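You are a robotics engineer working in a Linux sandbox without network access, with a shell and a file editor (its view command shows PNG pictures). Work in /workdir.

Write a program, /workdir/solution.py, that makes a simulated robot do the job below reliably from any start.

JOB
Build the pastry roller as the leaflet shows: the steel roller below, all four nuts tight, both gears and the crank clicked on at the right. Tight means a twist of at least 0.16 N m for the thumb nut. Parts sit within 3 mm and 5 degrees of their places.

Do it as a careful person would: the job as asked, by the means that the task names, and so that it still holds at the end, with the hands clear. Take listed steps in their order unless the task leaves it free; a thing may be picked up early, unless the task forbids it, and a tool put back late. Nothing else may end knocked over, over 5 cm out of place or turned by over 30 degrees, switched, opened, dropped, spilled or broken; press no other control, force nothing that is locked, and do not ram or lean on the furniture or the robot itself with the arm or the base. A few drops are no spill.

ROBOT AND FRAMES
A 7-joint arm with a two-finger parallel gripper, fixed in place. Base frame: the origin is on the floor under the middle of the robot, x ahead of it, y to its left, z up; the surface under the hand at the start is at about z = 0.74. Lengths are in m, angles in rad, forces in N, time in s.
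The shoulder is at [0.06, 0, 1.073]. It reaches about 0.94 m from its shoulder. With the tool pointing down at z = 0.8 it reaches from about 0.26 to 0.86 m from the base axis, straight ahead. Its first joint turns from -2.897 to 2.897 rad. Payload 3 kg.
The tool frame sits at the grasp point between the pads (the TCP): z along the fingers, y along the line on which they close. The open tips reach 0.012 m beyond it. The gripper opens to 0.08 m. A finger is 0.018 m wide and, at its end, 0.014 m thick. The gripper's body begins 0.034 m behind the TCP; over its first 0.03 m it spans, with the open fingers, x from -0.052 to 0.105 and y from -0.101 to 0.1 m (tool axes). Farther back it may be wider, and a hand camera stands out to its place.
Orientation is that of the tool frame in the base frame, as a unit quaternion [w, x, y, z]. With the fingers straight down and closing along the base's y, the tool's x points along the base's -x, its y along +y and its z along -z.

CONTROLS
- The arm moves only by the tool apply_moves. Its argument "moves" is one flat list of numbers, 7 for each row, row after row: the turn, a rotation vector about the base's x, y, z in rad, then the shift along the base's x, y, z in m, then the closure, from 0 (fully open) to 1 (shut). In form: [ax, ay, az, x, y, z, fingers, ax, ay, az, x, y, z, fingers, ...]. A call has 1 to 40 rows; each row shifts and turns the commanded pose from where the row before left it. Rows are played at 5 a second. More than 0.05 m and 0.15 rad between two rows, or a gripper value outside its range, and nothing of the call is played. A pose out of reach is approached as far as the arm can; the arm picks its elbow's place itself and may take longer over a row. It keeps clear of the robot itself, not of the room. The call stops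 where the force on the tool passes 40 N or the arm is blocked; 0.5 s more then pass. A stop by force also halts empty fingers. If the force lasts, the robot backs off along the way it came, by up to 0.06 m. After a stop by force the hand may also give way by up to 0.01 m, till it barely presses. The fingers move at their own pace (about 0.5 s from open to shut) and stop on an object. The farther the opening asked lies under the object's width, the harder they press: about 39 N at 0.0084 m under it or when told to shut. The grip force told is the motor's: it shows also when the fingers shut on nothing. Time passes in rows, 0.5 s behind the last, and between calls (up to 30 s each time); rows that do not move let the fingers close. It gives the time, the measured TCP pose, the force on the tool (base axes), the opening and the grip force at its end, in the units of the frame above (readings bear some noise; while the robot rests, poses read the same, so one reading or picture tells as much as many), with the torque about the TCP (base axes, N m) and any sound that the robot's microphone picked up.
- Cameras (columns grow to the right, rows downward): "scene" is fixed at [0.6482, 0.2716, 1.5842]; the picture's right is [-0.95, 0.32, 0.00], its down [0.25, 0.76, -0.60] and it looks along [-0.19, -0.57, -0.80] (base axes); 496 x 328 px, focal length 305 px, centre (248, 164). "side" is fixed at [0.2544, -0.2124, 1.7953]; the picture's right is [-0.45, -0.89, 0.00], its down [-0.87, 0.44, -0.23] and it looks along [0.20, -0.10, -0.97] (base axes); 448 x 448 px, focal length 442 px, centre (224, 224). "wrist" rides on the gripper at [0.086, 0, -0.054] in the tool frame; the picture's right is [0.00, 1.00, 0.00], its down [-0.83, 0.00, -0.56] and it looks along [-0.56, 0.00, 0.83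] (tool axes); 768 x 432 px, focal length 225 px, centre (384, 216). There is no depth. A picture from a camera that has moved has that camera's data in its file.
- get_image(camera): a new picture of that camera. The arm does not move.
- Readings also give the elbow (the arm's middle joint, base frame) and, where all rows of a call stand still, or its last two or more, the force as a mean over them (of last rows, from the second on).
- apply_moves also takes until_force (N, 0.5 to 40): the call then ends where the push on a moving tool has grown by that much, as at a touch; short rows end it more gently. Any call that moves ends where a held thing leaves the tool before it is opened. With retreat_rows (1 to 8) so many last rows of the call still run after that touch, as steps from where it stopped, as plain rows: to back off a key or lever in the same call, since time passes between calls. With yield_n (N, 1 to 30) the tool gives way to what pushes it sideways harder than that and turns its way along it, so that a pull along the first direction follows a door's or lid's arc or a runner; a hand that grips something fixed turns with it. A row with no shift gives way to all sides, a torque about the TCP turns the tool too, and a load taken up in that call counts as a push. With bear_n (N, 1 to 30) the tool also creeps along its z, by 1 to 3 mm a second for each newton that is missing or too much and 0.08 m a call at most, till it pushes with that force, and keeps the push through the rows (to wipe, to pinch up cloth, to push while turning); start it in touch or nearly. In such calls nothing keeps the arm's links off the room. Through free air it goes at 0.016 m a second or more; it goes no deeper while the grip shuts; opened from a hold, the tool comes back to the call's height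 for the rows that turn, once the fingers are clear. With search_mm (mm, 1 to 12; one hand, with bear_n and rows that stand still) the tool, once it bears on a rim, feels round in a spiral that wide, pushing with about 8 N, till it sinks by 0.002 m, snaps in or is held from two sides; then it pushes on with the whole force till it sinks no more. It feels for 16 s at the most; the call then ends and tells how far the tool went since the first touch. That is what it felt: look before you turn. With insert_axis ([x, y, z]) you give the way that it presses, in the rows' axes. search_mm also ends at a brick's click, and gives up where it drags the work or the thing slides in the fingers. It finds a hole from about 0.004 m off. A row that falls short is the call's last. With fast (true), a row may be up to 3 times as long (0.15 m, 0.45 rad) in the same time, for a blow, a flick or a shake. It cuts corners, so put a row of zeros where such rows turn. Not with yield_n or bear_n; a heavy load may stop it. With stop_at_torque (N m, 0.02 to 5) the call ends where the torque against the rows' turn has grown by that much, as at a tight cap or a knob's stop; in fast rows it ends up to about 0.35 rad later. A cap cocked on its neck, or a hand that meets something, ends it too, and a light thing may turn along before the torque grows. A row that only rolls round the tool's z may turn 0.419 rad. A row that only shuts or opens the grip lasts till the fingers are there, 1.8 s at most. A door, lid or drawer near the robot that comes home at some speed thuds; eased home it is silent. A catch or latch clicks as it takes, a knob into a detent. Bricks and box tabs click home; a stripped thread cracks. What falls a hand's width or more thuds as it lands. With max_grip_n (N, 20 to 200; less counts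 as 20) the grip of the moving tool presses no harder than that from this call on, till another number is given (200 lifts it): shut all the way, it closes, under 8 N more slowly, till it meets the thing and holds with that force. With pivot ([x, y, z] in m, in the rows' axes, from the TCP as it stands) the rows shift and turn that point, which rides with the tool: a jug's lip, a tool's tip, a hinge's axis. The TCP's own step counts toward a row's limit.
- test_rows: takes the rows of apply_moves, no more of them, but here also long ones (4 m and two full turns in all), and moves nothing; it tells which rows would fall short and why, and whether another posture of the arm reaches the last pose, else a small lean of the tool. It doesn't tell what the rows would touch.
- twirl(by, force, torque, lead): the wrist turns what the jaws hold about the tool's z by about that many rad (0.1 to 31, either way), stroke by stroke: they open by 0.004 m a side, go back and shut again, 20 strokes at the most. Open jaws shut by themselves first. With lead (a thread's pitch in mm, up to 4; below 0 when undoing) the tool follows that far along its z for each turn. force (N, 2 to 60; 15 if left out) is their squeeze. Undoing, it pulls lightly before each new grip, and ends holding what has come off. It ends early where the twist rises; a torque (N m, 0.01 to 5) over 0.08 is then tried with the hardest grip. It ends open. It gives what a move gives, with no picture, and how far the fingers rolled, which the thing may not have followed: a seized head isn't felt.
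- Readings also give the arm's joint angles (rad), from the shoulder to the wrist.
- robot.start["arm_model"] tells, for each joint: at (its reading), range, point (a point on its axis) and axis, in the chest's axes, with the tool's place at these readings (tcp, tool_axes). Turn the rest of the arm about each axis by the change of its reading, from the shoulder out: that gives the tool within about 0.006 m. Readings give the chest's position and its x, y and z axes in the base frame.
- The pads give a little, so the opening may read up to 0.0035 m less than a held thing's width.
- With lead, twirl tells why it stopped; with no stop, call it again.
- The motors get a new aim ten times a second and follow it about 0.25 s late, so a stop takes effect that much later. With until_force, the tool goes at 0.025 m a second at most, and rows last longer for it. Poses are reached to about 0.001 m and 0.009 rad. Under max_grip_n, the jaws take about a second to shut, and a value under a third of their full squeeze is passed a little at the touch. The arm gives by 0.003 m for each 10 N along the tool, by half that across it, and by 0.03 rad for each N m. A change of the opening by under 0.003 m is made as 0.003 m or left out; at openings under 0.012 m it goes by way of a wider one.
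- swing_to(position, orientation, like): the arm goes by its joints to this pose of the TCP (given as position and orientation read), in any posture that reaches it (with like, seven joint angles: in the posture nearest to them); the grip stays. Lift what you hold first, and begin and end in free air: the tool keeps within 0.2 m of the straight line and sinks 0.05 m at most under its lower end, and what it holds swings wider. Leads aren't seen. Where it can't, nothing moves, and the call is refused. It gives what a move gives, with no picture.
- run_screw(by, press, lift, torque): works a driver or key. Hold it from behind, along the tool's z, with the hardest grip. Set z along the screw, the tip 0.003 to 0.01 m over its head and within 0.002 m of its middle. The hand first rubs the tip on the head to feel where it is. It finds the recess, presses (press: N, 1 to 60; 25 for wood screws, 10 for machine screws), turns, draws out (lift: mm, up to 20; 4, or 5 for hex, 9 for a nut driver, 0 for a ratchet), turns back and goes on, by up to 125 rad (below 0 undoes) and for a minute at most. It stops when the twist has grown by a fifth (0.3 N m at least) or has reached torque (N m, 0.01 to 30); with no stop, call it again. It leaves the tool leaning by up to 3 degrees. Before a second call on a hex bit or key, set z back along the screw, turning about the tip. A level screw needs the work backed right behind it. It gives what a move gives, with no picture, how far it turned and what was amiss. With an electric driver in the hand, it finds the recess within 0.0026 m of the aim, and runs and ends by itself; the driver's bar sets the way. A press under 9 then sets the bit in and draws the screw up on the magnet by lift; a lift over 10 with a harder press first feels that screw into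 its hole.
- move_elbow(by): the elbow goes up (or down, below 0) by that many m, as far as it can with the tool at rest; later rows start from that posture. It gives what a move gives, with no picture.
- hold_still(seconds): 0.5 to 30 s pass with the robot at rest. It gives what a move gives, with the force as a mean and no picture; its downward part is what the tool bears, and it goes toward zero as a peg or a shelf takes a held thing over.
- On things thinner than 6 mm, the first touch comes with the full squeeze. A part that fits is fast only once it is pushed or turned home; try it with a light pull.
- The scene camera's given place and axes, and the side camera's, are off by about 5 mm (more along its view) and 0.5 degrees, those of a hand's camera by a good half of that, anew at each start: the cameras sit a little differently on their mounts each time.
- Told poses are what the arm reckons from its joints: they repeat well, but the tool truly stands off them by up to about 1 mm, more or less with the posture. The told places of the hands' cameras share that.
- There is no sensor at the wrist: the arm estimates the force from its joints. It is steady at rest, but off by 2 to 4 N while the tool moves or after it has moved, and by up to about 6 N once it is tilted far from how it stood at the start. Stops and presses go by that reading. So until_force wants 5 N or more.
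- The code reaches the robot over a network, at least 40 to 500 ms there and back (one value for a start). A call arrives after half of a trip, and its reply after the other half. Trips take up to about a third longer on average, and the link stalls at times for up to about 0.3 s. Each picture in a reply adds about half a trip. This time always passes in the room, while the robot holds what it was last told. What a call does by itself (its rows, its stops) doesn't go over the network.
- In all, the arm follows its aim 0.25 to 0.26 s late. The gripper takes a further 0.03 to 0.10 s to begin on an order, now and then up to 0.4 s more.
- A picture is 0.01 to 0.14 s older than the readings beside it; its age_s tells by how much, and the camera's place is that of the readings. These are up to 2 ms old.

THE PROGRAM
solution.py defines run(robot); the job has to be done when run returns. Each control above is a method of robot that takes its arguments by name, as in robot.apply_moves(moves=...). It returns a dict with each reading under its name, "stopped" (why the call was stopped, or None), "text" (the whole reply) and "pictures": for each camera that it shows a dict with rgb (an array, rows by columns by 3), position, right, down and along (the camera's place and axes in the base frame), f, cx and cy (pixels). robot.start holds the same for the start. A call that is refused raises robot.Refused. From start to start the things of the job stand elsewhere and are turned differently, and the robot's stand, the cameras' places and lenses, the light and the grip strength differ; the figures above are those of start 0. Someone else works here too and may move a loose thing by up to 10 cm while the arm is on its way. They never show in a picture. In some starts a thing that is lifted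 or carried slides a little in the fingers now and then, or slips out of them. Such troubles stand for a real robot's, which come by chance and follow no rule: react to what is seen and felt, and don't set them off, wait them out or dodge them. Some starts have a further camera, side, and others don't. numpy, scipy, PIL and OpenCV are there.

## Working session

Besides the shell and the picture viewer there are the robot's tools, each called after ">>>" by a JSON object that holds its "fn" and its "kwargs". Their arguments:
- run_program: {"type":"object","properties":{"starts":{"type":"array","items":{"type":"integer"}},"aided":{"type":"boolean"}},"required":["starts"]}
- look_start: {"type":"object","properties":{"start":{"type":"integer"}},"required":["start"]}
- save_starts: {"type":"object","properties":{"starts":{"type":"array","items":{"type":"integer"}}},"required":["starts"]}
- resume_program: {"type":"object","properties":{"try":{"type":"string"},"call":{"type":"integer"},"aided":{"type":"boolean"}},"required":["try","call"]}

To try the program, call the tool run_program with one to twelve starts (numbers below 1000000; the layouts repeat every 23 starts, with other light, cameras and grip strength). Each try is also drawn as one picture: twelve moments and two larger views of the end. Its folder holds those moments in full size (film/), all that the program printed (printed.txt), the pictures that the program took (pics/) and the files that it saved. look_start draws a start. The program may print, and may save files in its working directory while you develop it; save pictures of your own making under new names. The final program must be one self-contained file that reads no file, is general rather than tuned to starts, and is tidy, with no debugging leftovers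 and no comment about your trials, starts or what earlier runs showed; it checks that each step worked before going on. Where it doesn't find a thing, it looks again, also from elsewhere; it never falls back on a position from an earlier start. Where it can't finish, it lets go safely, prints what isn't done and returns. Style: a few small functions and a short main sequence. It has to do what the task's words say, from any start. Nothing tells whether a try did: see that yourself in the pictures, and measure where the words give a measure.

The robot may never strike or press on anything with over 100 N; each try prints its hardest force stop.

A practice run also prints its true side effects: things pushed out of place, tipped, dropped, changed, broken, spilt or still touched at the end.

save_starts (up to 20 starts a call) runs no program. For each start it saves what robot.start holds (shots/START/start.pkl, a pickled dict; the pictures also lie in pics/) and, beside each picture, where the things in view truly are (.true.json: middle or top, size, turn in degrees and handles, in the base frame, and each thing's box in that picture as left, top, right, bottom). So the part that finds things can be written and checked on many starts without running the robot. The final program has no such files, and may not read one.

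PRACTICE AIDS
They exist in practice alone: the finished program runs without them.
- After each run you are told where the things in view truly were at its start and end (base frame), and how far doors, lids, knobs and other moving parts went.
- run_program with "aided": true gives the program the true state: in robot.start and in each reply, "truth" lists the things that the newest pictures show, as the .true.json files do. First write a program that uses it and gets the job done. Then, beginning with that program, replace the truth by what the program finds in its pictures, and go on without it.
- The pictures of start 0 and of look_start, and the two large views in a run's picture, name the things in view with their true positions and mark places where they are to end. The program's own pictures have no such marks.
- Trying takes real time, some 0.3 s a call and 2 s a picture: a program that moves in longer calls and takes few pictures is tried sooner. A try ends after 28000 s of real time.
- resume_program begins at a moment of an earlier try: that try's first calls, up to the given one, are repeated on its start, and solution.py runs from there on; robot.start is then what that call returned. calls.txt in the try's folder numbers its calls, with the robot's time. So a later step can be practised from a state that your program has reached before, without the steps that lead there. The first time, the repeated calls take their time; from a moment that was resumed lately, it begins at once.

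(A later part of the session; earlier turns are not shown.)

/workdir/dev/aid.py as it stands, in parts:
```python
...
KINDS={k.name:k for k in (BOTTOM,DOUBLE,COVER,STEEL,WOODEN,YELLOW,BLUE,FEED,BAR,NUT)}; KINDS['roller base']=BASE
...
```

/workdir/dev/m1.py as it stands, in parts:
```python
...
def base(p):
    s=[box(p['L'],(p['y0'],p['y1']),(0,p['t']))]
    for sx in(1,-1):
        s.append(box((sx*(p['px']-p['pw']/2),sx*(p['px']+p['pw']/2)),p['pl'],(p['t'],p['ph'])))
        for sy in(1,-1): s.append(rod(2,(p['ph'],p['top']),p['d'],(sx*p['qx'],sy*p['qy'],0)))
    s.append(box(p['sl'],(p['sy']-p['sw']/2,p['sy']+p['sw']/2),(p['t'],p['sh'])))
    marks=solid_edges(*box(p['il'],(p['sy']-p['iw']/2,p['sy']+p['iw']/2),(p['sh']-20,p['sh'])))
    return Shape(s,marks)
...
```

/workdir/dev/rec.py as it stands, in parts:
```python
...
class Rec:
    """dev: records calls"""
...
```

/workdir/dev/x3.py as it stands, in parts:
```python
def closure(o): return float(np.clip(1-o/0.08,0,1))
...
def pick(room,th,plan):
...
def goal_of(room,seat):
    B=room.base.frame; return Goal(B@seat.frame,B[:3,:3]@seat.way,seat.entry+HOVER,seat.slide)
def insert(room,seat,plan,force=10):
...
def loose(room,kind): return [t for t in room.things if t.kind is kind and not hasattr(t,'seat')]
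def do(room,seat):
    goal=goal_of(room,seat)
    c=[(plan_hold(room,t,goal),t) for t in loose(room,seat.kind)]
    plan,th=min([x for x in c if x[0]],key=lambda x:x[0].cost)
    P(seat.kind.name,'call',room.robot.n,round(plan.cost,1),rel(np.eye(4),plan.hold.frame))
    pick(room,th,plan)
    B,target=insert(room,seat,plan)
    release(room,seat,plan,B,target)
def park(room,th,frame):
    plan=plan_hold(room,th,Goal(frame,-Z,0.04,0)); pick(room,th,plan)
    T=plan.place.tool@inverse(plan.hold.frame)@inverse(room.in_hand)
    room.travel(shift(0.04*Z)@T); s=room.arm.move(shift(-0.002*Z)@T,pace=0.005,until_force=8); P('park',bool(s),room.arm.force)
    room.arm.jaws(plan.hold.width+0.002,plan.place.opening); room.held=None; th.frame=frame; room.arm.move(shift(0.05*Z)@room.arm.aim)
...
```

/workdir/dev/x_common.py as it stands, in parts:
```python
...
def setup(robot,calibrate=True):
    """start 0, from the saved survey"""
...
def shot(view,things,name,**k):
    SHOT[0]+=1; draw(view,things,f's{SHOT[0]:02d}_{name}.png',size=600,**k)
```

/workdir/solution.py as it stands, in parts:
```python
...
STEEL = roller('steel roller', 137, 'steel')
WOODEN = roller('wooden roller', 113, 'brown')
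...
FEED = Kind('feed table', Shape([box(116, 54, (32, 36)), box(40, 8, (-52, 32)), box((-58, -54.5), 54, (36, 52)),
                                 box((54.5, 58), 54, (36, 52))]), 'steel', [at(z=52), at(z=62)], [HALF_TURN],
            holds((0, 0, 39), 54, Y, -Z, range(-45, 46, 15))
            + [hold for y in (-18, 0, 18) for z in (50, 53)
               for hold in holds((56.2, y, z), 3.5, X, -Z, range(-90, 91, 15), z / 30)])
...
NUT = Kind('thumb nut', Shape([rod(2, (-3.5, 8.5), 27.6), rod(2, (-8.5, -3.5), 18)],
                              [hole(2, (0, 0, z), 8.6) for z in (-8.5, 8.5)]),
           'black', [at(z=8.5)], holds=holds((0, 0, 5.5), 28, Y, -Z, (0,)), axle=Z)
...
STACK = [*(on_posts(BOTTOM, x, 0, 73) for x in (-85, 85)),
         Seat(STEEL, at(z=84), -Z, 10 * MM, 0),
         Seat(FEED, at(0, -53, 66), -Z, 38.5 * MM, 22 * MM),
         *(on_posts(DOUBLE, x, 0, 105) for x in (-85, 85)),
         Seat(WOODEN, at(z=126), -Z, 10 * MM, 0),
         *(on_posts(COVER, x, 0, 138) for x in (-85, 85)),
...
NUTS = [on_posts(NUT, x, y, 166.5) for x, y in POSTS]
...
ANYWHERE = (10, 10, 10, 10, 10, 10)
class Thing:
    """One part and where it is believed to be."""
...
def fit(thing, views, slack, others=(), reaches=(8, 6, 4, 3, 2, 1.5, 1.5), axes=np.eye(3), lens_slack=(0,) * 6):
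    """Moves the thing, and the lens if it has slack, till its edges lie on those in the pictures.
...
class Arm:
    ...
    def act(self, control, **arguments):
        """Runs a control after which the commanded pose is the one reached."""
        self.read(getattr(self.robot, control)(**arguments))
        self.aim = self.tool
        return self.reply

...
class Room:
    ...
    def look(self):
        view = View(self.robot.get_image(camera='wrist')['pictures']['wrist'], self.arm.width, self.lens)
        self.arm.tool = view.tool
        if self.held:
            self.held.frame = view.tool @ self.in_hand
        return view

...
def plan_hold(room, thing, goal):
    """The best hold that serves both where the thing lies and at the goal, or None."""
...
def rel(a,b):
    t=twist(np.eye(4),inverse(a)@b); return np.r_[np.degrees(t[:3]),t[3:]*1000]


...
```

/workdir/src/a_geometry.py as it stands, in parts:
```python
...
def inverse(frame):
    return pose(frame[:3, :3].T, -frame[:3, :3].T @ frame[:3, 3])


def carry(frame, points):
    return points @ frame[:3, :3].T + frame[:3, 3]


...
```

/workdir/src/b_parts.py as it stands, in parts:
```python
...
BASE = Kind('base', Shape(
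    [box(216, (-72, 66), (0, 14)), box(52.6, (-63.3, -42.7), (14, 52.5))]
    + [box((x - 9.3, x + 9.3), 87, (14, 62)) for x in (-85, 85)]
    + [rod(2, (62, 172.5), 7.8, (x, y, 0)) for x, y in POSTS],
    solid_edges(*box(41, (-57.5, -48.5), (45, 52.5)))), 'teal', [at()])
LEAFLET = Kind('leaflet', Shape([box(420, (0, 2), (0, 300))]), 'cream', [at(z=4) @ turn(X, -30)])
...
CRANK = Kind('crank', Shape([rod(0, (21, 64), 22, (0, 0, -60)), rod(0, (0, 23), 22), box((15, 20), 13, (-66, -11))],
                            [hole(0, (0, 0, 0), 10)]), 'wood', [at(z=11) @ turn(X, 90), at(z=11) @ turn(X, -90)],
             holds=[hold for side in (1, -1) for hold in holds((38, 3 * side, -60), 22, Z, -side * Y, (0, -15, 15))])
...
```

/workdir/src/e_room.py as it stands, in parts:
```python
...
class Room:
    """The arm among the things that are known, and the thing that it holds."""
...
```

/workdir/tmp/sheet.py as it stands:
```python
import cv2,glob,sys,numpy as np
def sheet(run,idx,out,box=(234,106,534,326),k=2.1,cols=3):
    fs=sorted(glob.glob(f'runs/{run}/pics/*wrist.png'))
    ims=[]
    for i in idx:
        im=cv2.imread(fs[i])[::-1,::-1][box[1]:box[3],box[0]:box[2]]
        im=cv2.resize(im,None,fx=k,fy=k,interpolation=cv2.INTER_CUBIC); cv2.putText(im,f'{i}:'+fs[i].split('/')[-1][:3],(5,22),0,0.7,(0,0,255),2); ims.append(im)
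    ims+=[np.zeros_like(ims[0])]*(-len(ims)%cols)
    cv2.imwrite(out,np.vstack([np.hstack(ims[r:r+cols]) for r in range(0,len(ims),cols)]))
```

```bash
cd /workdir; cat dev/x_common.py dev/x3.py dev/x4.py dev/aid.py dev/rec.py dev/mk.sh dev/lib.py dev/build.py
```

```text
import pickle
def P(*a): print(*a,flush=True)
def truth_things(room,views,truths):
    out={}
    for t in truths: out[(t['name'],tuple(t['centre']))]=t
    res=[]
    for t in out.values():
        th=from_truth(t)
        if th is None or th.kind is BASE: continue
        near=sorted(views,key=lambda v:np.linalg.norm(v.camera[:3,3]-th.frame[:3,3]))[:5]
        c=[]
        for yaw in ((90,-90) if th.kind.axle is X else (0,)):
          for dx in ((-20,-8,0) if th.kind in (STEEL,WOODEN) else (-4,) if th.kind.axle is X else (0,)):
            t2=Thing(th.kind,th.frame@turn(Z,yaw)@at(dx)); c.append((fit(t2,near,ON_TABLE),t2))
        res.append(max(c,key=lambda a:a[0])[1])
    return res
def viewpoint(p,heading,pitch,d):
    return shift(p)@turn(Z,heading)@turn(Y,pitch)@pose(np.array([Y,Z,X]).T)@shift(-d*Z)@inverse(MOUNT)
def setup(robot,calibrate=True):
    """start 0, from the saved survey"""
    rec=Rec(robot); room=Room(rec)
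    S=pickle.load(open('/workdir/runs/008_start0/survey.pkl','rb'))
    views=[View(p,w,np.eye(4)) for p,w,t in S]
    base=[from_truth(x) for x in S[0][2] if x['name']=='roller base'][0]
    fit(base,views[:8],(0.2,0.2,10,10,10,0.3),lens_slack=(.5,.5,.5,4,4,4))
    room.lens=inverse(views[0].told)@views[0].camera
    views=[View(p,w,room.lens) for p,w,t in S]
    room.things=[base,Thing(LEAFLET,base.frame@at(57.8,101.5,6)@turn(Z,-3)@turn(X,-30))]+truth_things(room,views,[x for s in S for x in s[2]])
    room.base=base
    if calibrate:
        room.lens=np.eye(4); vs=[]; B=base.frame[:3,3]; az=np.degrees(np.arctan2(B[1],B[0]-0.06))
        for h,p in ((-70,60),(0,56),(0,80),(70,60),(90,85)):
            try: room.travel(viewpoint(B+0.06*Z,az+h,p,0.27))
            except Trouble as e: P('view',h,p,e); continue
            vs.append(room.look())
        f0=base.frame
        sh=fit(base,vs,(0.1,0.1,10,10,10,0.3),lens_slack=(.5,.5,.5,4,4,4)); room.lens=inverse(vs[0].told)@vs[0].camera
        P('calib',sh,rel(f0,base.frame),rel(np.eye(4),room.lens))
    return room
SHOT=[0]
def shot(view,things,name,**k):
    SHOT[0]+=1; draw(view,things,f's{SHOT[0]:02d}_{name}.png',size=600,**k)
def closure(o): return float(np.clip(1-o/0.08,0,1))
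def steer(room,goal,tag='',**k):
    """move so that the true tool gets to goal, using last bias"""
    arm=room.arm
    bias=arm.aim[:3,3]-arm.tool[:3,3]
    s=arm.move(shift(bias if np.linalg.norm(bias)<0.003 else 0*bias)@goal,**k)
    return s
def pick(room,th,plan):
    arm=room.arm; arm.closure=closure(plan.pick.opening)
    room.travel(plan.pick.tool@at(z=-50))
    v=room.look(); f0=th.frame; sh=fit(th,[v],ON_TABLE,room.others(th)); P(' relook',round(sh,2),rel(f0,th.frame))
    tool=th.frame@inverse(f0)@plan.pick.tool
    s=steer(room,tool,pace=0.01,until_force=10); v=room.look(); P(' at',s,rel(tool,v.tool))
    shot(v,[th],'pre')
    w=plan.hold.width
    arm.jaws(*np.arange(plan.pick.opening-0.003,w-0.003,-0.003),0,0); P(' width',arm.width,arm.reply['finger_force'],arm.force,arm.reply['stopped'])
    room.held,room.in_hand=th,inverse(plan.hold.frame)
    s=arm.move(shift(0.045*Z)@arm.aim,pace=0.015); P(' lift',s,arm.force)
    sight(room,'lifted',False)
def sight(room,name,base=True):
    v=room.look(); th=room.held; f0=th.frame
    sh=fit(th,[v],(2,5,2,5,1,4),axes=v.tool[:3,:3],reaches=(12,8,6,4,3,2,1.5,1.5)); d=twist(inverse(v.tool)@f0,inverse(v.tool)@th.frame); room.in_hand=inverse(v.tool)@th.frame
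    b=Thing(BASE,room.base.frame); sb=0
    if base: sb=fit(b,[v],(0.1,0.1,5,5,5,1.5),[th]+room.others(room.base))
    P(' ',name,'held',round(sh,2),np.r_[np.degrees(d[:3]),d[3:]*1000].round(1),'base',round(sb,2),rel(room.base.frame,b.frame).round(1),'bias',((room.arm.aim-v.tool)[:3,3]*1000).round(1))
    if name in('hover','in','lifted'): shot(v,[th,b],name,zoom=[0] if name=='lifted' else None)
    return b.frame
def goal_of(room,seat):
    B=room.base.frame; return Goal(B@seat.frame,B[:3,:3]@seat.way,seat.entry+HOVER,seat.slide)
def insert(room,seat,plan,force=10):
    arm=room.arm; th=room.held
    target=inverse(room.base.frame)@plan.place.tool@inverse(plan.hold.frame)
    tool_at=lambda B,back: B@shift(-back*seat.way)@target@inverse(room.in_hand)
    room.travel(tool_at(room.base.frame,seat.entry+HOVER))
    B=sight(room,'hover')
    for back in (14,4):
        steer(room,tool_at(B,seat.entry+back*MM),pace=0.01); sight(room,f'b{back}',False)
        P('   err',rel(B@shift(-(seat.entry+back*MM)*seat.way)@target,th.frame).round(1))
    s=steer(room,tool_at(B,plan.place.short-(0.003 if plan.place.short==0 else 0)),pace=0.005,until_force=force); sight(room,'in')
    P('  in',bool(s),arm.force,rel(B@target,th.frame).round(1),'short',plan.place.short)
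    return B,target
def release(room,seat,plan,B,target):
    arm=room.arm; th=room.held
    arm.jaws(plan.hold.width+0.002,plan.place.opening); P('  rel',[l for l in arm.reply['text'].split('\n') if 'ound' in l or 'heard' in l])
    room.held=None; th.frame=room.base.frame@target; th.seat=seat
    arm.move(shift(-(seat.entry+HOVER-plan.place.short)*(B[:3,:3]@seat.way))@arm.aim,pace=0.02)
    v=room.look(); t2=Thing(th.kind,th.frame); P('  after',round(fit(t2,[v],ANYWHERE,room.others(th)),2),rel(th.frame,t2.frame).round(1)); shot(v,[t2],'after')
def loose(room,kind): return [t for t in room.things if t.kind is kind and not hasattr(t,'seat')]
def do(room,seat):
    goal=goal_of(room,seat)
    c=[(plan_hold(room,t,goal),t) for t in loose(room,seat.kind)]
    plan,th=min([x for x in c if x[0]],key=lambda x:x[0].cost)
    P(seat.kind.name,'call',room.robot.n,round(plan.cost,1),rel(np.eye(4),plan.hold.frame))
    pick(room,th,plan)
    B,target=insert(room,seat,plan)
    release(room,seat,plan,B,target)
def park(room,th,frame):
    plan=plan_hold(room,th,Goal(frame,-Z,0.04,0)); pick(room,th,plan)
    T=plan.place.tool@inverse(plan.hold.frame)@inverse(room.in_hand)
    room.travel(shift(0.04*Z)@T); s=room.arm.move(shift(-0.002*Z)@T,pace=0.005,until_force=8); P('park',bool(s),room.arm.force)
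    room.arm.jaws(plan.hold.width+0.002,plan.place.opening); room.held=None; th.frame=frame; room.arm.move(shift(0.05*Z)@room.arm.aim)
def multi(th,views,frames,slack,others=(),**k):
    c=[]
    for f in frames:
        t=Thing(th.kind,f); c.append((fit(t,views,slack,others,**k),t))
    sh,t=max(c,key=lambda a:a[0]); th.frame=t.frame; return sh
def resume(robot,n):
    robot.start={**pickle.load(open('/workdir/shots/23/start.pkl','rb')),**robot.start}
    room=setup(robot,False); room.lens=twisted(np.eye(4),np.r_[np.radians([0.27,-0.28,-0.25]),0.00035,0.00065,0.00317])
    room.arm.closure=closure(room.arm.width)
    for seat in n:
        th=min(loose(room,seat.kind),key=lambda t:t.frame[1,3] if seat.kind is COVER else 0); th.seat=seat; th.frame=room.base.frame@seat.frame
    return room
def run(robot):
    room=resume(robot,STACK[:3]+STACK[4:8]); arm=room.arm
    feed=loose(room,FEED)[0]; feed.frame=twisted(np.eye(4),np.r_[np.radians([21.69,-95.19,-126.57]),0.7652,-0.2565,0.757])
    for seat in STACK[8:9]+[STACK[3]]+STACK[9:]: do(room,seat)
    P('nuts',room.robot.n)
    seat=NUTS[2]; goal=goal_of(room,seat); th=loose(room,NUT)[0]; plan=plan_hold(room,th,goal)
    pick(room,th,plan); plan=plan._replace(place=plan.place._replace(short=seat.entry-0.004))
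    B,target=insert(room,seat,plan,6)
    P('twirl',room.robot.n)
    r=arm.act('twirl',by=6.3,lead=2.0,torque=0.2); P(r['text'])
    v=room.look(); room.held=None; t2=Thing(NUT,th.frame); P(fit(t2,[v],ANYWHERE),rel(B@target,t2.frame)); shot(v,[t2],'nut')
np.set_printoptions(precision=2,suppress=True,linewidth=170)
KINDS={k.name:k for k in (BOTTOM,DOUBLE,COVER,STEEL,WOODEN,YELLOW,BLUE,FEED,BAR,NUT)}; KINDS['roller base']=BASE
def from_truth(t):
    k=KINDS.get(t['name'])
    if k is None: return None
    c=np.array(t['centre']); R=turn(Z,t['yaw'])
    if k is BASE: return Thing(k,shift([c[0],c[1],0.74])@R@at(y=3))
    return Thing(k,shift(c)@R)
def draw(view,things,fn=None,zoom=None,size=700,others=True):
    pts=[]
    for th in things:
        e=view.outline(th,[o for o in things if o is not th] if others else ())
        pts.append(view.project(carry(th.frame,e[:,:3])))
    allp=np.vstack(pts if zoom is None else [pts[i] for i in zoom])
    if len(allp)==0: allp=np.array([[0,0],view.size])
    lo=np.clip(allp.min(0)-14,0,view.size-40).astype(int); hi=np.clip(allp.max(0)+14,lo+30,view.size).astype(int); k=size/max(hi-lo)
    im=cv2.resize(np.clip(view.image,0,255)[lo[1]:hi[1],lo[0]:hi[0]],None,fx=k,fy=k,interpolation=cv2.INTER_CUBIC)
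    im=(255*(np.clip(im,0,255)/255.)**0.75).astype(np.uint8)
    for i,P in enumerate(pts):
        for p in (P-lo+0.5)*k-0.5: cv2.circle(im,tuple(np.round(np.clip(p,-50,2000)*16).astype(int)),20,[(255,0,255),(0,255,0),(255,80,0),(0,200,255)][i%4],-1,cv2.LINE_AA,4)
    im=im[::-1,::-1]
    im=np.pad(im,((0,max(0,size+2-im.shape[0])),(0,max(0,size+2-im.shape[1])),(0,0)))[:size+2,:size+2]
    if fn: cv2.imwrite(fn,im[...,::-1])
    return im
def save(ims,fn='/workdir/tmp/a.png',cols=3):
    ims=list(ims); ims+=[np.zeros_like(ims[0])]*(-len(ims)%cols)
    cv2.imwrite(fn,np.vstack([np.hstack(ims[r:r+cols]) for r in range(0,len(ims),cols)])[...,::-1])
def rel(a,b):
    t=twist(np.eye(4),inverse(a)@b); return np.r_[np.degrees(t[:3]),t[3:]*1000]
import pickle as _pk, os as _os, time as _tm
class Rec:
    """dev: records calls"""
    def __init__(s,robot):
        s.r=robot; s.start=robot.start; s.Refused=robot.Refused; s.n=0; s.f=open('calls.log','w'); s.pics=[]; s.last=robot.start
    def __getattr__(s,name):
        fn=getattr(s.r,name)
        def call(**kw):
            s.n+=1
            try: r=fn(**kw)
            except s.Refused as e:
                s.f.write(f'#{s.n} {name} REFUSED {e}\n'); s.f.flush(); raise
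            k={a:(f'{len(b)//7} rows' if a=='moves' else b) for a,b in kw.items()}
            skip=('chest','elbow','joints allow','stops so far')
            s.f.write(f'#{s.n} {name} {k} | '+' | '.join(l for l in r['text'].split('\n') if not l.startswith(skip))+'\n'); s.f.flush()
            if 'position' in r: s.last=r
            return r
        return call
cd /workdir && python3 dev/build.py dev/rec.py dev/aid.py "$@" && python3 -m py_compile solution.py
# dev helpers on top of the sources
import glob as _g, pickle, json, sys, time
for _p in sorted(_g.glob('/workdir/src/*.py')): exec(compile(open(_p).read(),_p,'exec'))
exec(open('/workdir/dev/aid.py').read())
import sys,glob
parts=sorted(glob.glob('/workdir/src/*.py'))
s=''.join(open(p).read() for p in parts)
for extra in sys.argv[1:]: s+='\n\n'+open(extra).read()
open('/workdir/solution.py','w').write(s)
```

```bash
cd /workdir; cat dev/t_survey.py dev/sheet.py dev/x5.py; ls runs/017_start2 runs/017_start2/pics | head -40; ls shots/0 shots/0/pics; cat shots/0/pics/000_scene.true.json | head -c 2500; ls tmp
```

```text
def run(robot):
    rec=Rec(robot); arm=Arm(rec); out=[]
    t=[t for t in robot.start['truth'] if t['name']=='roller base'][0]; B=np.array(t['centre']); B[2]=0.74
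    a=np.radians(34.2); MOUNT=pose(np.array([[0,1,0],[-np.cos(a),0,-np.sin(a)],[-np.sin(a),0,np.cos(a)]]).T,[0.0862,0,-0.0555])
    def vp(p,heading,pitch,d):
        cam=shift(p)@turn(Z,heading)@turn(Y,pitch)@pose(np.array([Y,Z,X]).T)@shift(-d*Z)
        return cam@inverse(MOUNT)
    def go(T):
        q=arm.model.posture(T)
        if q is None: print('no ik',T[:3,3]); return
        n=int(np.abs(q-arm.joints).max()/0.25)+1
        path=[arm.model.forward(arm.joints+(q-arm.joints)*k/n)[0] for k in range(1,n+1)]
        s=arm.move(*path,rest=1)
        rec.f.write(f'   plan {q.round(2)} got {arm.joints.round(2)} {s}\n')
        r=rec.get_image(camera='wrist'); out.append((r['pictures']['wrist'],arm.width,r['truth']))
    az=np.degrees(np.arctan2(B[1],B[0]-0.06))
    arm.move(pose(arm.aim[:3,:3],[*arm.aim[:2,3],1.08]))
    for h,p in ((0,60),(25,80),(-25,80)): go(vp(B,az+h,p,0.42))
    for h,p in ((-70,60),(0,56),(0,80),(70,60),(90,85)): go(vp(B+0.06*Z,az+h,p,0.27))
    for r,das,d in ((0.45,(-50,-25,0,25,50,70),0.30),(0.72,(55,37,20,0,-20,-38),0.37)):
        for da in das:
            go(vp(np.array([0.06,0,0.74])+turn(Z,az+da)[:3,0]*r,az+da,75 if r<0.6 else 72,d))
    _pk.dump(out,open('survey.pkl','wb'))
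import sys,glob,cv2,numpy as np
fs=[f for a in sys.argv[2:] for f in sorted(glob.glob(a))]
cols=int(sys.argv[1]); ims=[]
for f in fs:
    im=cv2.imread(f); cv2.putText(im,f.split('/')[-1][:-4],(4,16),0,0.55,(0,255,255),2); ims.append(im)
h=max(i.shape[0] for i in ims); w=max(i.shape[1] for i in ims)
ims=[np.pad(i,((0,h-i.shape[0]),(0,w-i.shape[1]),(0,0))) for i in ims]; ims+=[np.zeros_like(ims[0])]*(-len(ims)%cols)
out=np.vstack([np.hstack(ims[r:r+cols]) for r in range(0,len(ims),cols)])
k=min(1,1600/max(out.shape)); cv2.imwrite('/workdir/tmp/a.png',cv2.resize(out,None,fx=k,fy=k,interpolation=cv2.INTER_AREA))
def run(robot):
    robot.start={**pickle.load(open('/workdir/shots/23/start.pkl','rb')),**robot.start}
    rec=Rec(robot); room=Room(rec); arm=room.arm; arm.closure=1.0
    P(arm.width,arm.tool[:3,3]); T=arm.aim
    for i in range(10):
        for dz in (0.12,0):
            s=arm.move(shift(dz*Z)@T,pace=0.045); P(i,dz,s,arm.width,arm.tool[2,3])
            if s: return
        room.look()
runs/017_start2:
calls.log
calls.txt
film
film.png
pics
printed.txt
solution.py
survey.pkl

runs/017_start2/pics:
000_scene.json
000_scene.png
000_side.json
000_side.png
000_wrist.json
000_wrist.png
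003_wrist.json
003_wrist.png
006_wrist.json
006_wrist.png
008_wrist.json
008_wrist.png
011_wrist.json
011_wrist.png
013_wrist.json
013_wrist.png
016_wrist.json
016_wrist.png
018_wrist.json
018_wrist.png
021_wrist.json
021_wrist.png
024_wrist.json
024_wrist.png
026_wrist.json
026_wrist.png
029_wrist.json
029_wrist.png
031_wrist.json
shots/0:
pics
start.pkl

shots/0/pics:
000_scene.json
000_scene.png
000_scene.true.json
000_side.json
000_side.png
000_side.true.json
000_wrist.json
000_wrist.png
000_wrist.true.json
{"time_s": 0.0, "things": [{"name": "roller base", "centre": [0.518, -0.405, 0.826], "size": [0.216, 0.138, 0.173], "yaw": -135.0, "tilt": 0, "foot_top_z": [0.74, 0.913], "box": [188, 100, 252, 185]}, {"name": "bottom bearing", "centre": [0.612, -0.235, 0.751], "size": [0.016, 0.084, 0.022], "yaw": -64.0, "tilt": 0, "foot_top_z": [0.74, 0.762], "box": [194, 189, 218, 212]}, {"name": "bottom bearing", "centre": [0.826, -0.346, 0.751], "size": [0.016, 0.084, 0.022], "yaw": 141.0, "tilt": 0, "foot_top_z": [0.74, 0.762], "box": [122, 178, 143, 203]}, {"name": "double bearing", "centre": [0.66, -0.31, 0.761], "size": [0.016, 0.084, 0.042], "yaw": -87.0, "tilt": 0, "foot_top_z": [0.74, 0.781], "box": [171, 175, 200, 193]}, {"name": "double bearing", "centre": [0.764, -0.385, 0.761], "size": [0.016, 0.084, 0.042], "yaw": -140.0, "tilt": 0, "foot_top_z": [0.74, 0.781], "box": [137, 164, 162, 185]}, {"name": "bearing cover", "centre": [0.67, -0.144, 0.752], "size": [0.016, 0.084, 0.024], "yaw": -119.0, "tilt": 0, "foot_top_z": [0.74, 0.764], "box": [179, 225, 209, 238]}, {"name": "bearing cover", "centre": [0.672, 0.017, 0.752], "size": [0.016, 0.084, 0.024], "yaw": -148.0, "tilt": 0, "foot_top_z": [0.74, 0.764], "box": [193, 272, 221, 300]}, {"name": "steel roller", "centre":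 [0.367, -0.251, 0.768], "size": [0.04, 0.04, 0.233], "yaw": 136.0, "tilt": 90, "foot_top_z": [0.747, 0.789], "box": [261, 148, 291, 202]}, {"name": "wooden roller", "centre": [0.427, -0.293, 0.768], "size": [0.04, 0.04, 0.209], "yaw": 136.0, "tilt": 90, "foot_top_z": [0.747, 0.789], "box": [240, 146, 269, 194]}, {"name": "feed table", "centre": [0.804, -0.23, 0.792], "size": [0.116, 0.054, 0.104], "yaw": 11.0, "tilt": 0, "foot_top_z": [0.74, 0.844], "box": [112, 189, 160, 225]}, {"name": "cross bar", "centre": [0.542, -0.062, 0.756], "size": [0.196, 0.02, 0.008], "yaw": -135.0, "tilt": 0, "foot_top_z": [0.752, 0.76], "box": [225, 214, 262, 276]}, {"name": "cross bar", "centre": [0.579, -0.099, 0.756], "size": [0.196, 0.02, 0.008], "yaw": -135.0, "tilt": 0, "foot_top_z": [0.752, 0.76], "box": [208, 207, 247, 268]}, {"name": "yellow gear", "centre": [0.212, -0.531, 0.768], "size": [0.041, 0.041, 0.02], "yaw": 133.0, "tilt": 90, "foot_top_z": [0.747, 0.79], "box": [281, 103, 293, 113]}, {"name": "blue gear", "centre": [0.174, -0.566, 0.768], "size": [0.041, 0.041, 0.02], "yaw": 133.0, "tilt": 90, "foot_top_z": [0.747, 0.79], "box": [287, 95, 298, 106]}, {"name": "thumb nut", "centre": [0.288, -0a.png
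b.png
ba.py
ba2.py
basefit.pkl
basefit2.pkl
calls.log
explib.py
leaf0.png
leaf1.png
leaf10.png
leaf11.png
leaf2.png
leaf3.png
leaf4.png
leaf5.png
leaf6.png
leaf7.png
leaf8.png
leaf9.png
m_scene0.png
m_scene1.png
m_side0.png
m_side1.png
m_wrist0.png
m_wrist1.png
mont.py
sheet.py
t1.py
t2.py
t3.py
t4.py
t5.py
t6.py
tri.py
```

View /workdir/start0/pics/000_scene.png

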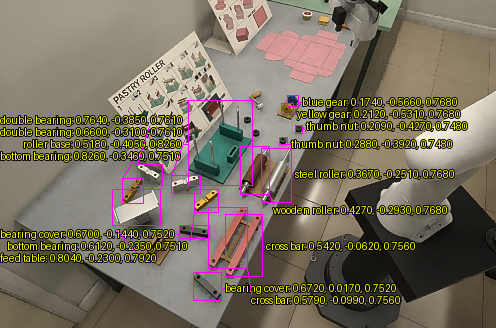

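```bash
cd /workdir; cat > dev/x6.py <<'EOF'
def P(*a):
    with open('log.txt','a') as f: print(*a,file=f)
def dump(room,tag):
    pickle.dump(dict(lens=room.lens,things=[(t.kind.name,t.frame,hasattr(t,'seat')) for t in room.things]),open(f'state_{room.robot.n}_{tag}.pkl','wb')); print('state',room.robot.n,tag)
def run(robot):
    room=setup(robot); arm=room.arm
    slot=loose(room,STEEL)[0].frame
    for i,seat in enumerate(STACK):
        if seat.kind is FEED: park(room,loose(room,WOODEN)[0],slot)
        do(room,seat); dump(room,i)
    seat=NUTS[2]; goal=goal_of(room,seat); th=loose(room,NUT)[0]; plan=plan_hold(room,th,goal)
    pick(room,th,plan); plan=plan._replace(place=plan.place._replace(short=seat.entry-0.004))
    B,target=insert(room,seat,plan,6)
    dump(room,'twirl')
    r=arm.act('twirl',by=6.3,lead=2.0,torque=0.2); print(r['text'])
    v=room.look(); room.held=None; t2=Thing(NUT,th.frame); print(fit(t2,[v],ANYWHERE),rel(B@target,t2.frame)); shot(v,[t2],'nut')
EOF
sh dev/mk.sh dev/x_common.py dev/x3.py dev/x6.py; grep -n "class Rec" solution.py
```

```text
682:class Rec:
```

>>> {"fn": "run_program", "kwargs": {"starts": [46], "aided": true}}

```text
start 46: the program ran to its end; ended at 383 s after 237 calls; force stops 0; side effects: none; picture: runs/018_start46/film.png
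truly, at the start (base frame, m): roller base middle [0.518, -0.404, 0.826], turned -135.0 degrees; bottom bearing middle [0.612, -0.235, 0.751], turned -64.0 degrees; bottom bearing middle [0.826, -0.346, 0.751], turned 141.0 degrees; double bearing middle [0.66, -0.309, 0.761], turned -87.0 degrees; double bearing middle [0.765, -0.385, 0.761], turned -140.0 degrees; bearing cover middle [0.67, -0.144, 0.752], turned -119.0 degrees; bearing cover middle [0.672, 0.018, 0.752], turned -148.0 degrees; steel roller middle [0.367, -0.251, 0.768], turned 136.0 degrees; wooden roller middle [0.427, -0.292, 0.768], turned 136.0 degrees; feed table middle [0.805, -0.229, 0.792], turned 11.0 degrees; cross bar middle [0.542, -0.062, 0.756], turned -135.0 degrees; cross bar middle [0.579, -0.099, 0.756], turned -135.0 degrees; yellow gear middle [0.212, -0.531, 0.768], turned 133.0 degrees; blue gear middle [0.174, -0.566, 0.768], turned 133.0 degrees; thumb nut middle [0.288, -0.392, 0.748], turned 125.0 degrees; thumb nut middle [0.209, -0.427, 0.748], turned -31.0 degrees
truly, at the end (base frame, m): roller base middle [0.518, -0.404, 0.826], turned -135.0 degrees; bottom bearing middle [0.58, -0.347, 0.813], turned -135.0 degrees; bottom bearing middle [0.461, -0.467, 0.813], turned 45.0 degrees; double bearing middle [0.58, -0.347, 0.845], turned -135.0 degrees; double bearing middle [0.46, -0.467, 0.845], turned -135.0 degrees; bearing cover middle [0.58, -0.347, 0.877], turned -136.0 degrees; bearing cover middle [0.459, -0.466, 0.877], turned 45.0 degrees; steel roller middle [0.506, -0.421, 0.824], turned 135.0 degrees; wooden roller middle [0.514, -0.413, 0.865], turned 135.0 degrees; feed table middle [0.482, -0.369, 0.806], turned 45.0 degrees; cross bar middle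 [0.499, -0.385, 0.893], turned -135.0 degrees; cross bar middle [0.541, -0.427, 0.893], turned -135.0 degrees; yellow gear middle [0.212, -0.531, 0.768], turned 133.0 degrees; blue gear middle [0.174, -0.566, 0.768], turned 133.0 degrees; thumb nut middle [0.438, -0.445, 0.914], turned 179.0 degrees; thumb nut middle [0.209, -0.427, 0.748], turned -31.0 degrees
state 28 0
state 46 1
state 64 2
state 93 3
state 111 4
state 129 5
state 147 6
state 165 7
state 184 8
state 202 9
state 220 10
state 235 twirl
t: 383.0
position: [0.439, -0.445, 0.9252]
orientation: [0.001, 0.928, 0.371, -0.016]
force: [0.3, 0.9, -0.9]
mean force: [0.47, 0.73, -0.56]
torque: [-0.25, -0.02, -0.12]
width: 0.0418
finger_force: 0.2
joint angles: [-0.185, 0.386, -0.702, 2.065, 0.3, 0.808, 1.319]
elbow: [0.2239, -0.0851, 1.342]
chest position: [-0.0, -0.0, 1.073]
chest axes: [[1.0, 0.0, 0.0], [0.0, 1.0, 0.0], [0.0, 0.0, 1.0]]
fingers rolled: 6.301
strokes: 3
0.2530849032224186 [ -3.55   0.74 178.79  -1.62   0.45  13.51]
```

```bash
cd /workdir; cat runs/018_start46/log.txt | cut -c1-170 | tail -75; ls runs/018_start46/*.png | tail -22 | xargs -n1 basename | tr '\n' ' '
```

```text
  in False [-1.  2.  6.] [ 0.1  0.5 -0.2  0.5  0.8  1. ] short 0.0
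  rel []
  after 0.56 [-0.  -1.   0.1  1.3 -0.1  1.9]
bearing cover call 147 0.8 [127.28 127.28   0.     0.     0.     7.  ]
 relook 0.89 [-0.01  0.   -0.2  -0.46  0.08 -0.08]
 at None [0.1  0.05 0.26 0.43 0.17 0.35]
 width 0.0157 39.5 [ 0.5  1.1 -0.2] None
 lift None [-0.2 -0.2 -0.7]
  lifted held 0.9 [-0.2 -0.2  0.  -1.2 -0.1 -0.3] base 0 [0. 0. 0. 0. 0. 0.] bias [ 1.5 -1.2 -1.2]
  hover held 0.9 [ 0.1 -0.   0.  -0.2 -0.   0.1] base 0.73 [ 0.  -0.   0.   0.2  0.1 -0.4] bias [ 0.8 -0.7 -1.4]
  b14 held 0.9 [-0.   0.  -0.1  0.1  0.  -0.1] base 0 [0. 0. 0. 0. 0. 0.] bias [ 0.9 -1.  -1.2]
   err [ 0.1 -0.3 -0.   0.1  0.4 -0.1]
  b4 held 0.89 [ 0.  -0.1  0.  -0.  -0.  -0. ] base 0 [0. 0. 0. 0. 0. 0.] bias [ 1.  -1.3 -1.3]
   err [ 0.  -0.2 -0.1  0.2  0.3  0.1]
  in held 0.77 [-0.1  0.2 -0.  -0.1  0.   0.3] base 0.57 [ 0.  -0.  -0.   0.2  0.3  0.1] bias [ 0.7 -1.1 -0.7]
  in False [1.1 0.3 0.6] [ 0.2 -0.3 -0.   0.1 -0.4 14.9] short 0.015833333333333328
  rel []
  after 0.74 [ 0.2 -0.3 -0.4 -0.  -1.3 -1.3]
bearing cover call 165 0.8 [ 127.28 -127.28    0.      0.      0.      7.  ]
 relook 0.91 [-0.06  0.   -0.1  -0.14 -1.23  0.24]
 at None [-0.21  0.11  0.07  0.4   0.14  0.  ]
 width 0.0157 39.2 [-1.3  0.4  0.2] None
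 lift None [-0.1  0.9 -0.8]
  lifted held 0.96 [ 0.1 -0.1 -0.1 -0.8 -0.1 -0.6] base 0 [0. 0. 0. 0. 0. 0.] bias [ 1.2 -1.2 -1.7]
  hover held 0.88 [-0.2  0.  -0.  -0.1  0.   0.1] base 0.73 [-0.   0.   0.1 -0.1  0.  -0.2] bias [ 0.9 -1.1 -1.2]
  b14 held 0.88 [ 0.1 -0.   0.1  0.  -0.  -0.1] base 0 [0. 0. 0. 0. 0. 0.] bias [ 1.1 -1.2 -1. ]
   err [ 0.1  0.2 -0.2  0.1 -0.2 -0.2]
  b4 held 0.89 [-0.1  0.  -0.  -0.   0.   0. ] base 0 [0. 0. 0. 0. 0. 0.] bias [ 1.1 -1.4 -0.9]
   err [ 0.1  0.3 -0.2 -0.2 -0.1 -0.1]
  in held 0.79 [-0.   0.2 -0.  -0.   0.   0.1] base 0.67 [-0.   0.   0.  -0.4  0.6 -0.7] bias [ 0.7 -0.9 -1.1]
  in False [ 0.6 -0.4 -0.7] [-0.1  0.3 -0.2  0.1  0.6 15.9] short 0.015833333333333328
  rel []
  after 0.86 [ 0.1 -0.1 -0.1 -0.2  0.5 -1.2]
cross bar call 184 0.7 [  0. 180.   0.   0.   0.   5.]
 relook 0.87 [-0.    0.08 -0.05 -0.67 -0.55  0.32]
 at None [-0.11 -0.23  0.2   0.08 -0.92 -0.22]
 width 0.0194 38.8 [ 1.2  0.5 -0.1] None
 lift None [ 1.   0.3 -1.4]
  lifted held 0.94 [ 0.   0.5 -0.  -0.6 -0.1  0.5] base 0 [0. 0. 0. 0. 0. 0.] bias [ 1.3 -1.5 -1.7]
  hover held 0.87 [ 0.1  0.1  0.   0.4  0.  -0.1] base 0.8 [ 0.   0.  -0.2 -0.2 -0.  -0.1] bias [ 1.4 -1.5 -1.3]
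  b14 held 0.84 [-0.  -0.2 -0.   0.7  0.  -0. ] base 0 [0. 0. 0. 0. 0. 0.] bias [ 1.  -1.5 -1.7]
   err [ 0.1 -0.2 -0.1 -0.5 -0.3  0.4]
  b4 held 0.92 [ 0.   0.  -0.  -0.2  0.  -0. ] base 0 [0. 0. 0. 0. 0. 0.] bias [ 1.2 -1.6 -1.9]
   err [ 0.1 -0.2 -0.1  0.1  0.3  0.3]
  in held 0.76 [-0.1 -0.1 -0.1  0.  -0.  -0.4] base 0.79 [-0.   0.   0.2 -0.1 -0.3 -0.6] bias [ 1.6 -1.8 -1.2]
  in False [-0.1  0.8  0.3] [ 0.2 -0.3  0.1 -0.2  0.4  3.3] short 0.003666666666666671
  rel []
  after 0.87 [ 0.4 -0.2 -0.1  0.7  0.4 -0.2]
cross bar call 202 1.0 [180.   0.   0.   0.   0.   5.]
 relook 0.86 [ 0.    0.05 -0.15 -0.7  -0.43  0.24]
 at None [-0.23 -0.13  0.07 -0.53  2.61 -1.26]
 width 0.0194 39.1 [-0.1  1.   0.4] None
 lift None [-0.4  0.4 -0.7]
  lifted held 0.88 [-0.   0.4  0.1  0.1 -0.1  1.4] base 0 [0. 0. 0. 0. 0. 0.] bias [ 2.  -1.6 -2.1]
  hover held 0.82 [ 0.1  0.  -0.   0.5 -0.   2.2] base 0.88 [-0.   0.   0.2  0.2 -0.5  0.1] bias [ 1.8 -1.8 -1.3]
  b14 held 0.88 [ 0.   0.  -0.   0.7  0.   0.1] base 0 [0. 0. 0. 0. 0. 0.] bias [ 1.  -1.7 -1.6]
   err [-0.2  0.2 -0.   0.2  0.6  0.2]
  b4 held 0.88 [-0.   0.1 -0.  -0.   0.  -0. ] base 0 [0. 0. 0. 0. 0. 0.] bias [ 1.2 -1.8 -2.1]
   err [-0.2  0.1 -0.  -0.  -0.3  0.5]
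  in held 0.9 [ 0.  -0.2  0.1 -0.1 -0.  -0.1] base 0.67 [ 0.   0.  -0.1 -0.2  0.1 -0.5] bias [ 0.2 -0.5 -4. ]
  in False [ 4.8 -5.2  0.9] [ 0.1  0.3 -0.2 -0.3 -0.4  7.7] short 0.003666666666666671
  rel []
  after 0.88 [ 0.5  1.2  0.1 -0.4  0.6 -1.4]
 relook 0.81 [ 0.   -0.01  0.01  0.03 -1.41 -0.13]
 at None [-0.21 -0.18  0.39  1.68  1.56 -1.99]
 width 0.0266 38.8 [-0.3  0.3  0. ] None
 lift None [ 1.  -0.1 -0.6]
  lifted held 0.59 [ 0.1 -0.8  0.  -3.4 -0.1  2.4] base 0 [0. 0. 0. 0. 0. 0.] bias [ 0.8 -2.2 -1.9]
  hover held 0.67 [ 0.1 -1.2  0.  -0.7  0.1  0.6] base 0.64 [ 0.   0.  -0.2 -1.3  0.9 -0.6] bias [ 1.4 -1.7 -2. ]
  b14 held 0.71 [-0.1 -0.3 -0.  -0.1 -0.   0.1] base 0 [0. 0. 0. 0. 0. 0.] bias [ 0.9 -1.7 -2.2]
   err [ 0.2 -0.7 -0.4  0.5 -0.4  0.1]
  b4 held 0.7 [ 0.1  0.2  0.   0.4 -0.1 -0.2] base 0 [0. 0. 0. 0. 0. 0.] bias [ 1.2 -1.4 -1.9]
   err [ 0.3 -0.  -0.4 -0.8 -0.  -0. ]
  in held 0.7 [-0.1 -0.3 -0.   0.1  0.  -0.1] base 0.62 [-0.   0.  -0.4 -1.4  1.4 -0.6] bias [ 0.1 -2.2 -1.3]
  in False [0.6 2.  0.9] [ 0.4 -0.4 -0.4  1.3 -0.1 10.5] short 0.011000000000000013
s41_in.png s42_after.png s43_pre.png s44_lifted.png s45_hover.png s46_in.png s47_after.png s48_pre.png s49_lifted.png s50_hover.png s51_in.png s52_after.png s53_pre.png s54_lifted.png s55_hover.png s56_in.png s57_after.png s58_pre.png s59_lifted.png s60_hover.png s61_in.png s62_nut.png 
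```

View /workdir/runs/018_start46/film.png

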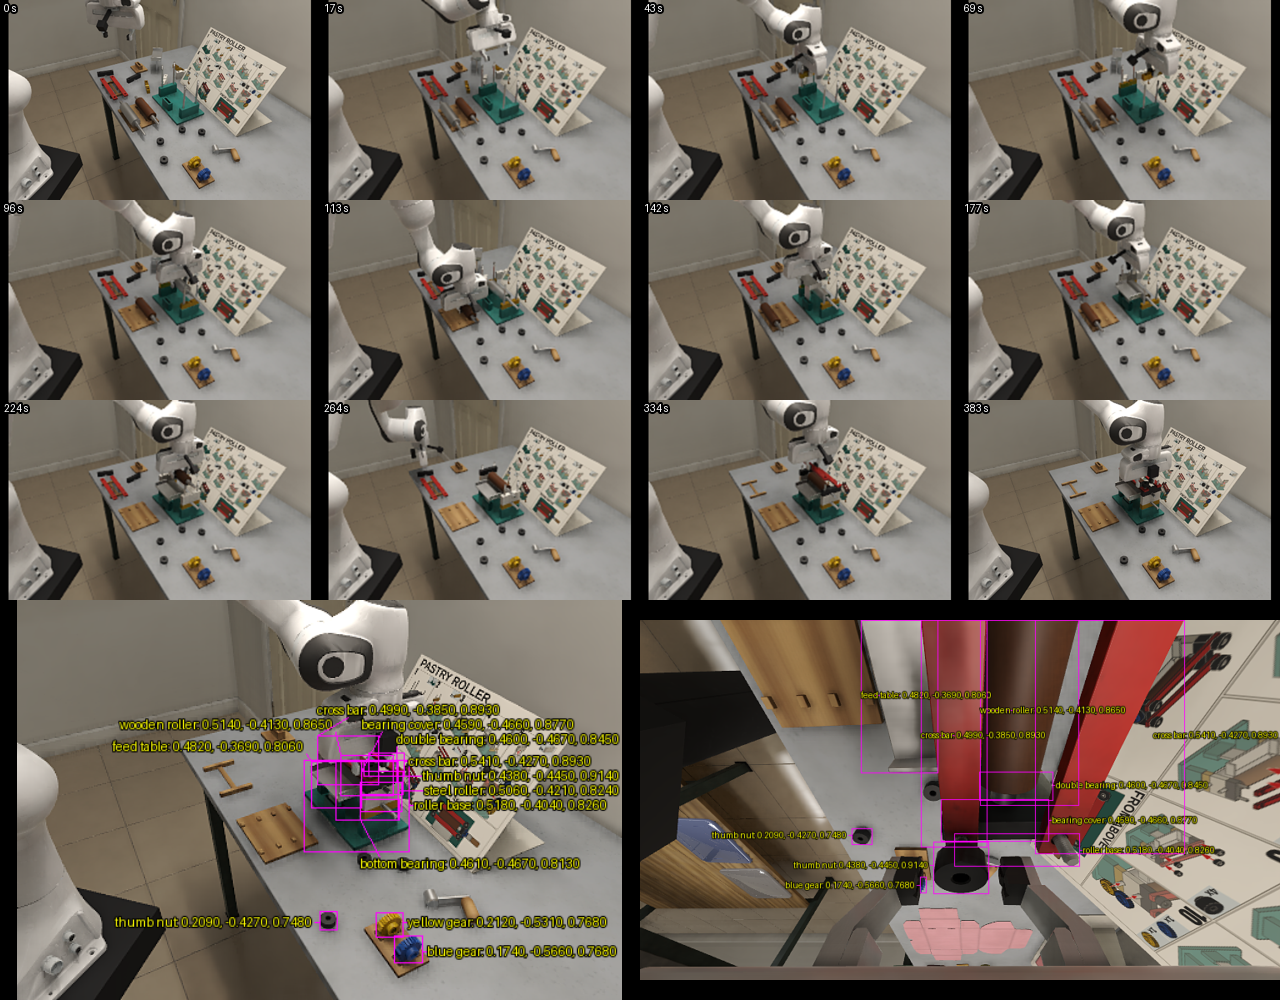

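```bash
cd /workdir; cat > dev/x_res.py <<'EOF'
def restore(robot,fn,start=46):
    robot.start={**pickle.load(open(f'/workdir/shots/0/start.pkl','rb')),**robot.start}
    room=Room(Rec(robot)); S=pickle.load(open(fn,'rb')); room.lens=S['lens']
    K={**KINDS,'base':BASE,'leaflet':LEAFLET,'crank':CRANK}
    for n,f,s in S['things']:
        t=Thing(K[n],f); room.things.append(t)
        if s: t.seat=s
    room.base=room.things[0]; room.arm.closure=closure(room.arm.width)
    return room
def dump(room,tag):
    pickle.dump(dict(lens=room.lens,things=[(t.kind.name,t.frame,hasattr(t,'seat')) for t in room.things]),open(f'state_{room.robot.n}_{tag}.pkl','wb')); print('state',room.robot.n,tag)
def tr(room,name):
    r=room.robot.get_image(camera='wrist'); B=inverse(room.base.frame)
    return [((carry(B,np.array(t['centre']))*1000).round(1).tolist(),t['yaw'],t['tilt']) for t in r['truth'] if t['name']==name]
def brief(r): return ' | '.join(l for l in r['text'].split('\n') if not l.startswith(('chest','elbow','joint','orientation','mean')))
EOF
cat > dev/x7.py <<'EOF'
def run(robot):
    room=restore(robot,'/workdir/runs/018_start46/state_235_twirl.pkl'); arm=room.arm
    print(tr(room,'thumb nut'))
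    for i in range(7):
        r=arm.act('twirl',by=6.28,lead=2.0,torque=0.2); print(brief(r)); print(tr(room,'thumb nut')[:1])
        if abs(r['fingers rolled'])<5: break
    print(r.keys())
EOF
sh dev/mk.sh dev/x_common.py dev/x3.py dev/x_res.py dev/x7.py; tail -5 runs/018_start46/calls.txt
```

```text
233 362.3 s get_image
234 363.6 s apply_moves
235 363.8 s get_image
236 383.0 s twirl
237 383.2 s get_image
```

>>> {"fn": "resume_program", "kwargs": {"try": "018_start46", "call": 235, "aided": true}}

```text
start 46: the program ran to its end; ended at 547 s after 15 calls; force stops 0; side effects: none; picture: runs/019_start46/film.png
truly, at the start (base frame, m): roller base middle [0.518, -0.404, 0.826], turned -135.0 degrees; bottom bearing middle [0.612, -0.235, 0.751], turned -64.0 degrees; bottom bearing middle [0.826, -0.346, 0.751], turned 141.0 degrees; double bearing middle [0.66, -0.309, 0.761], turned -87.0 degrees; double bearing middle [0.765, -0.385, 0.761], turned -140.0 degrees; bearing cover middle [0.67, -0.144, 0.752], turned -119.0 degrees; bearing cover middle [0.672, 0.018, 0.752], turned -148.0 degrees; steel roller middle [0.367, -0.251, 0.768], turned 136.0 degrees; wooden roller middle [0.427, -0.292, 0.768], turned 136.0 degrees; feed table middle [0.805, -0.229, 0.792], turned 11.0 degrees; cross bar middle [0.542, -0.062, 0.756], turned -135.0 degrees; cross bar middle [0.579, -0.099, 0.756], turned -135.0 degrees; yellow gear middle [0.212, -0.531, 0.768], turned 133.0 degrees; blue gear middle [0.174, -0.566, 0.768], turned 133.0 degrees; thumb nut middle [0.288, -0.392, 0.748], turned 125.0 degrees; thumb nut middle [0.209, -0.427, 0.748], turned -31.0 degrees
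truly, at the end (base frame, m): roller base middle [0.518, -0.404, 0.826], turned -135.0 degrees; bottom bearing middle [0.58, -0.347, 0.813], turned -135.0 degrees; bottom bearing middle [0.46, -0.467, 0.813], turned 45.0 degrees; double bearing middle [0.58, -0.347, 0.845], turned -135.0 degrees; double bearing middle [0.46, -0.467, 0.845], turned -135.0 degrees; bearing cover middle [0.58, -0.347, 0.877], turned -136.0 degrees; bearing cover middle [0.459, -0.466, 0.877], turned 45.0 degrees; steel roller middle [0.506, -0.421, 0.824], turned 135.0 degrees; wooden roller middle [0.514, -0.413, 0.865], turned 135.0 degrees; feed table middle [0.482, -0.369, 0.806], turned 45.0 degrees; cross bar middle [0.499, -0.385, 0.893], turned -135.0 degrees; cross bar middle [0.541, -0.427, 0.893], turned -135.0 degrees; yellow gear middle [0.212, -0.531, 0.768], turned 133.0 degrees; blue gear middle [0.174, -0.566, 0.768], turned 133.0 degrees; thumb nut middle [0.438, -0.445, 0.907], turned -47.0 degrees; thumb nut middle [0.209, -0.427, 0.748], turned -31.0 degrees
[([85.9, -29.4, 177.4], 180.0, 2), ([234.4, -204.4, 6.9], -31.0, 0)]
t: 383.1 | position: [0.4389, -0.4436, 0.925] | force: [0.5, 0.6, -0.9] | torque: [-0.16, 0.0, -0.1] | width: 0.0418 | finger_force: 0.1 | fingers rolled: 6.283 | strokes: 3
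[([85.2, -30.1, 173.4], 179.0, 0)]
t: 410.7 | position: [0.4387, -0.4453, 0.9238] | force: [1.5, 0.3, -1.3] | torque: [-0.09, 0.17, 0.04] | width: 0.0418 | finger_force: 0.0 | fingers rolled: 6.283 | strokes: 3
[([85.2, -30.1, 171.4], 179.0, 0)]
t: 438.1 | position: [0.439, -0.4451, 0.9226] | force: [-0.5, 0.4, -0.3] | torque: [-0.07, -0.17, 0.16] | width: 0.0418 | finger_force: 0.0 | fingers rolled: 6.283 | strokes: 3
[([85.2, -30.1, 170.4], 179.0, 0)]
t: 465.6 | position: [0.4387, -0.4457, 0.9217] | force: [0.4, -0.4, -1.0] | torque: [-0.08, 0.07, -0.07] | width: 0.0418 | finger_force: 0.1 | fingers rolled: 6.283 | strokes: 3
[([85.2, -30.1, 169.4], 179.0, 0)]
t: 493.1 | position: [0.4388, -0.4442, 0.9212] | force: [-0.7, 1.0, -0.5] | torque: [-0.27, -0.21, 0.0] | width: 0.0418 | finger_force: 0.1 | fingers rolled: 6.283 | strokes: 3
[([85.2, -30.1, 168.4], 179.0, 0)]
t: 521.1 | position: [0.4386, -0.4456, 0.9208] | force: [0.2, 0.5, -0.7] | torque: [-0.37, -0.03, 0.0] | width: 0.0418 | finger_force: 0.2 | fingers rolled: 6.283 | strokes: 3
[([85.2, -30.1, 166.4], 179.0, 0)]
t: 546.5 | position: [0.4384, -0.446, 0.9204] | force: [-0.3, 0.4, -0.2] | torque: [-0.05, 0.1, 0.01] | width: 0.0416 | finger_force: 0.2 | fingers rolled: 3.176 | strokes: 3 | stopped: the twist at the wrist rose to the torque asked for
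[([85.2, -30.1, 166.4], -47.0, 0)]
dict_keys(['stopped', 'text', 't', 'position', 'orientation', 'force', 'mean force', 'torque', 'width', 'finger_force', 'joint angles', 'elbow', 'chest position', 'chest axes', 'fingers rolled', 'strokes', 'truth', 'pictures'])
```

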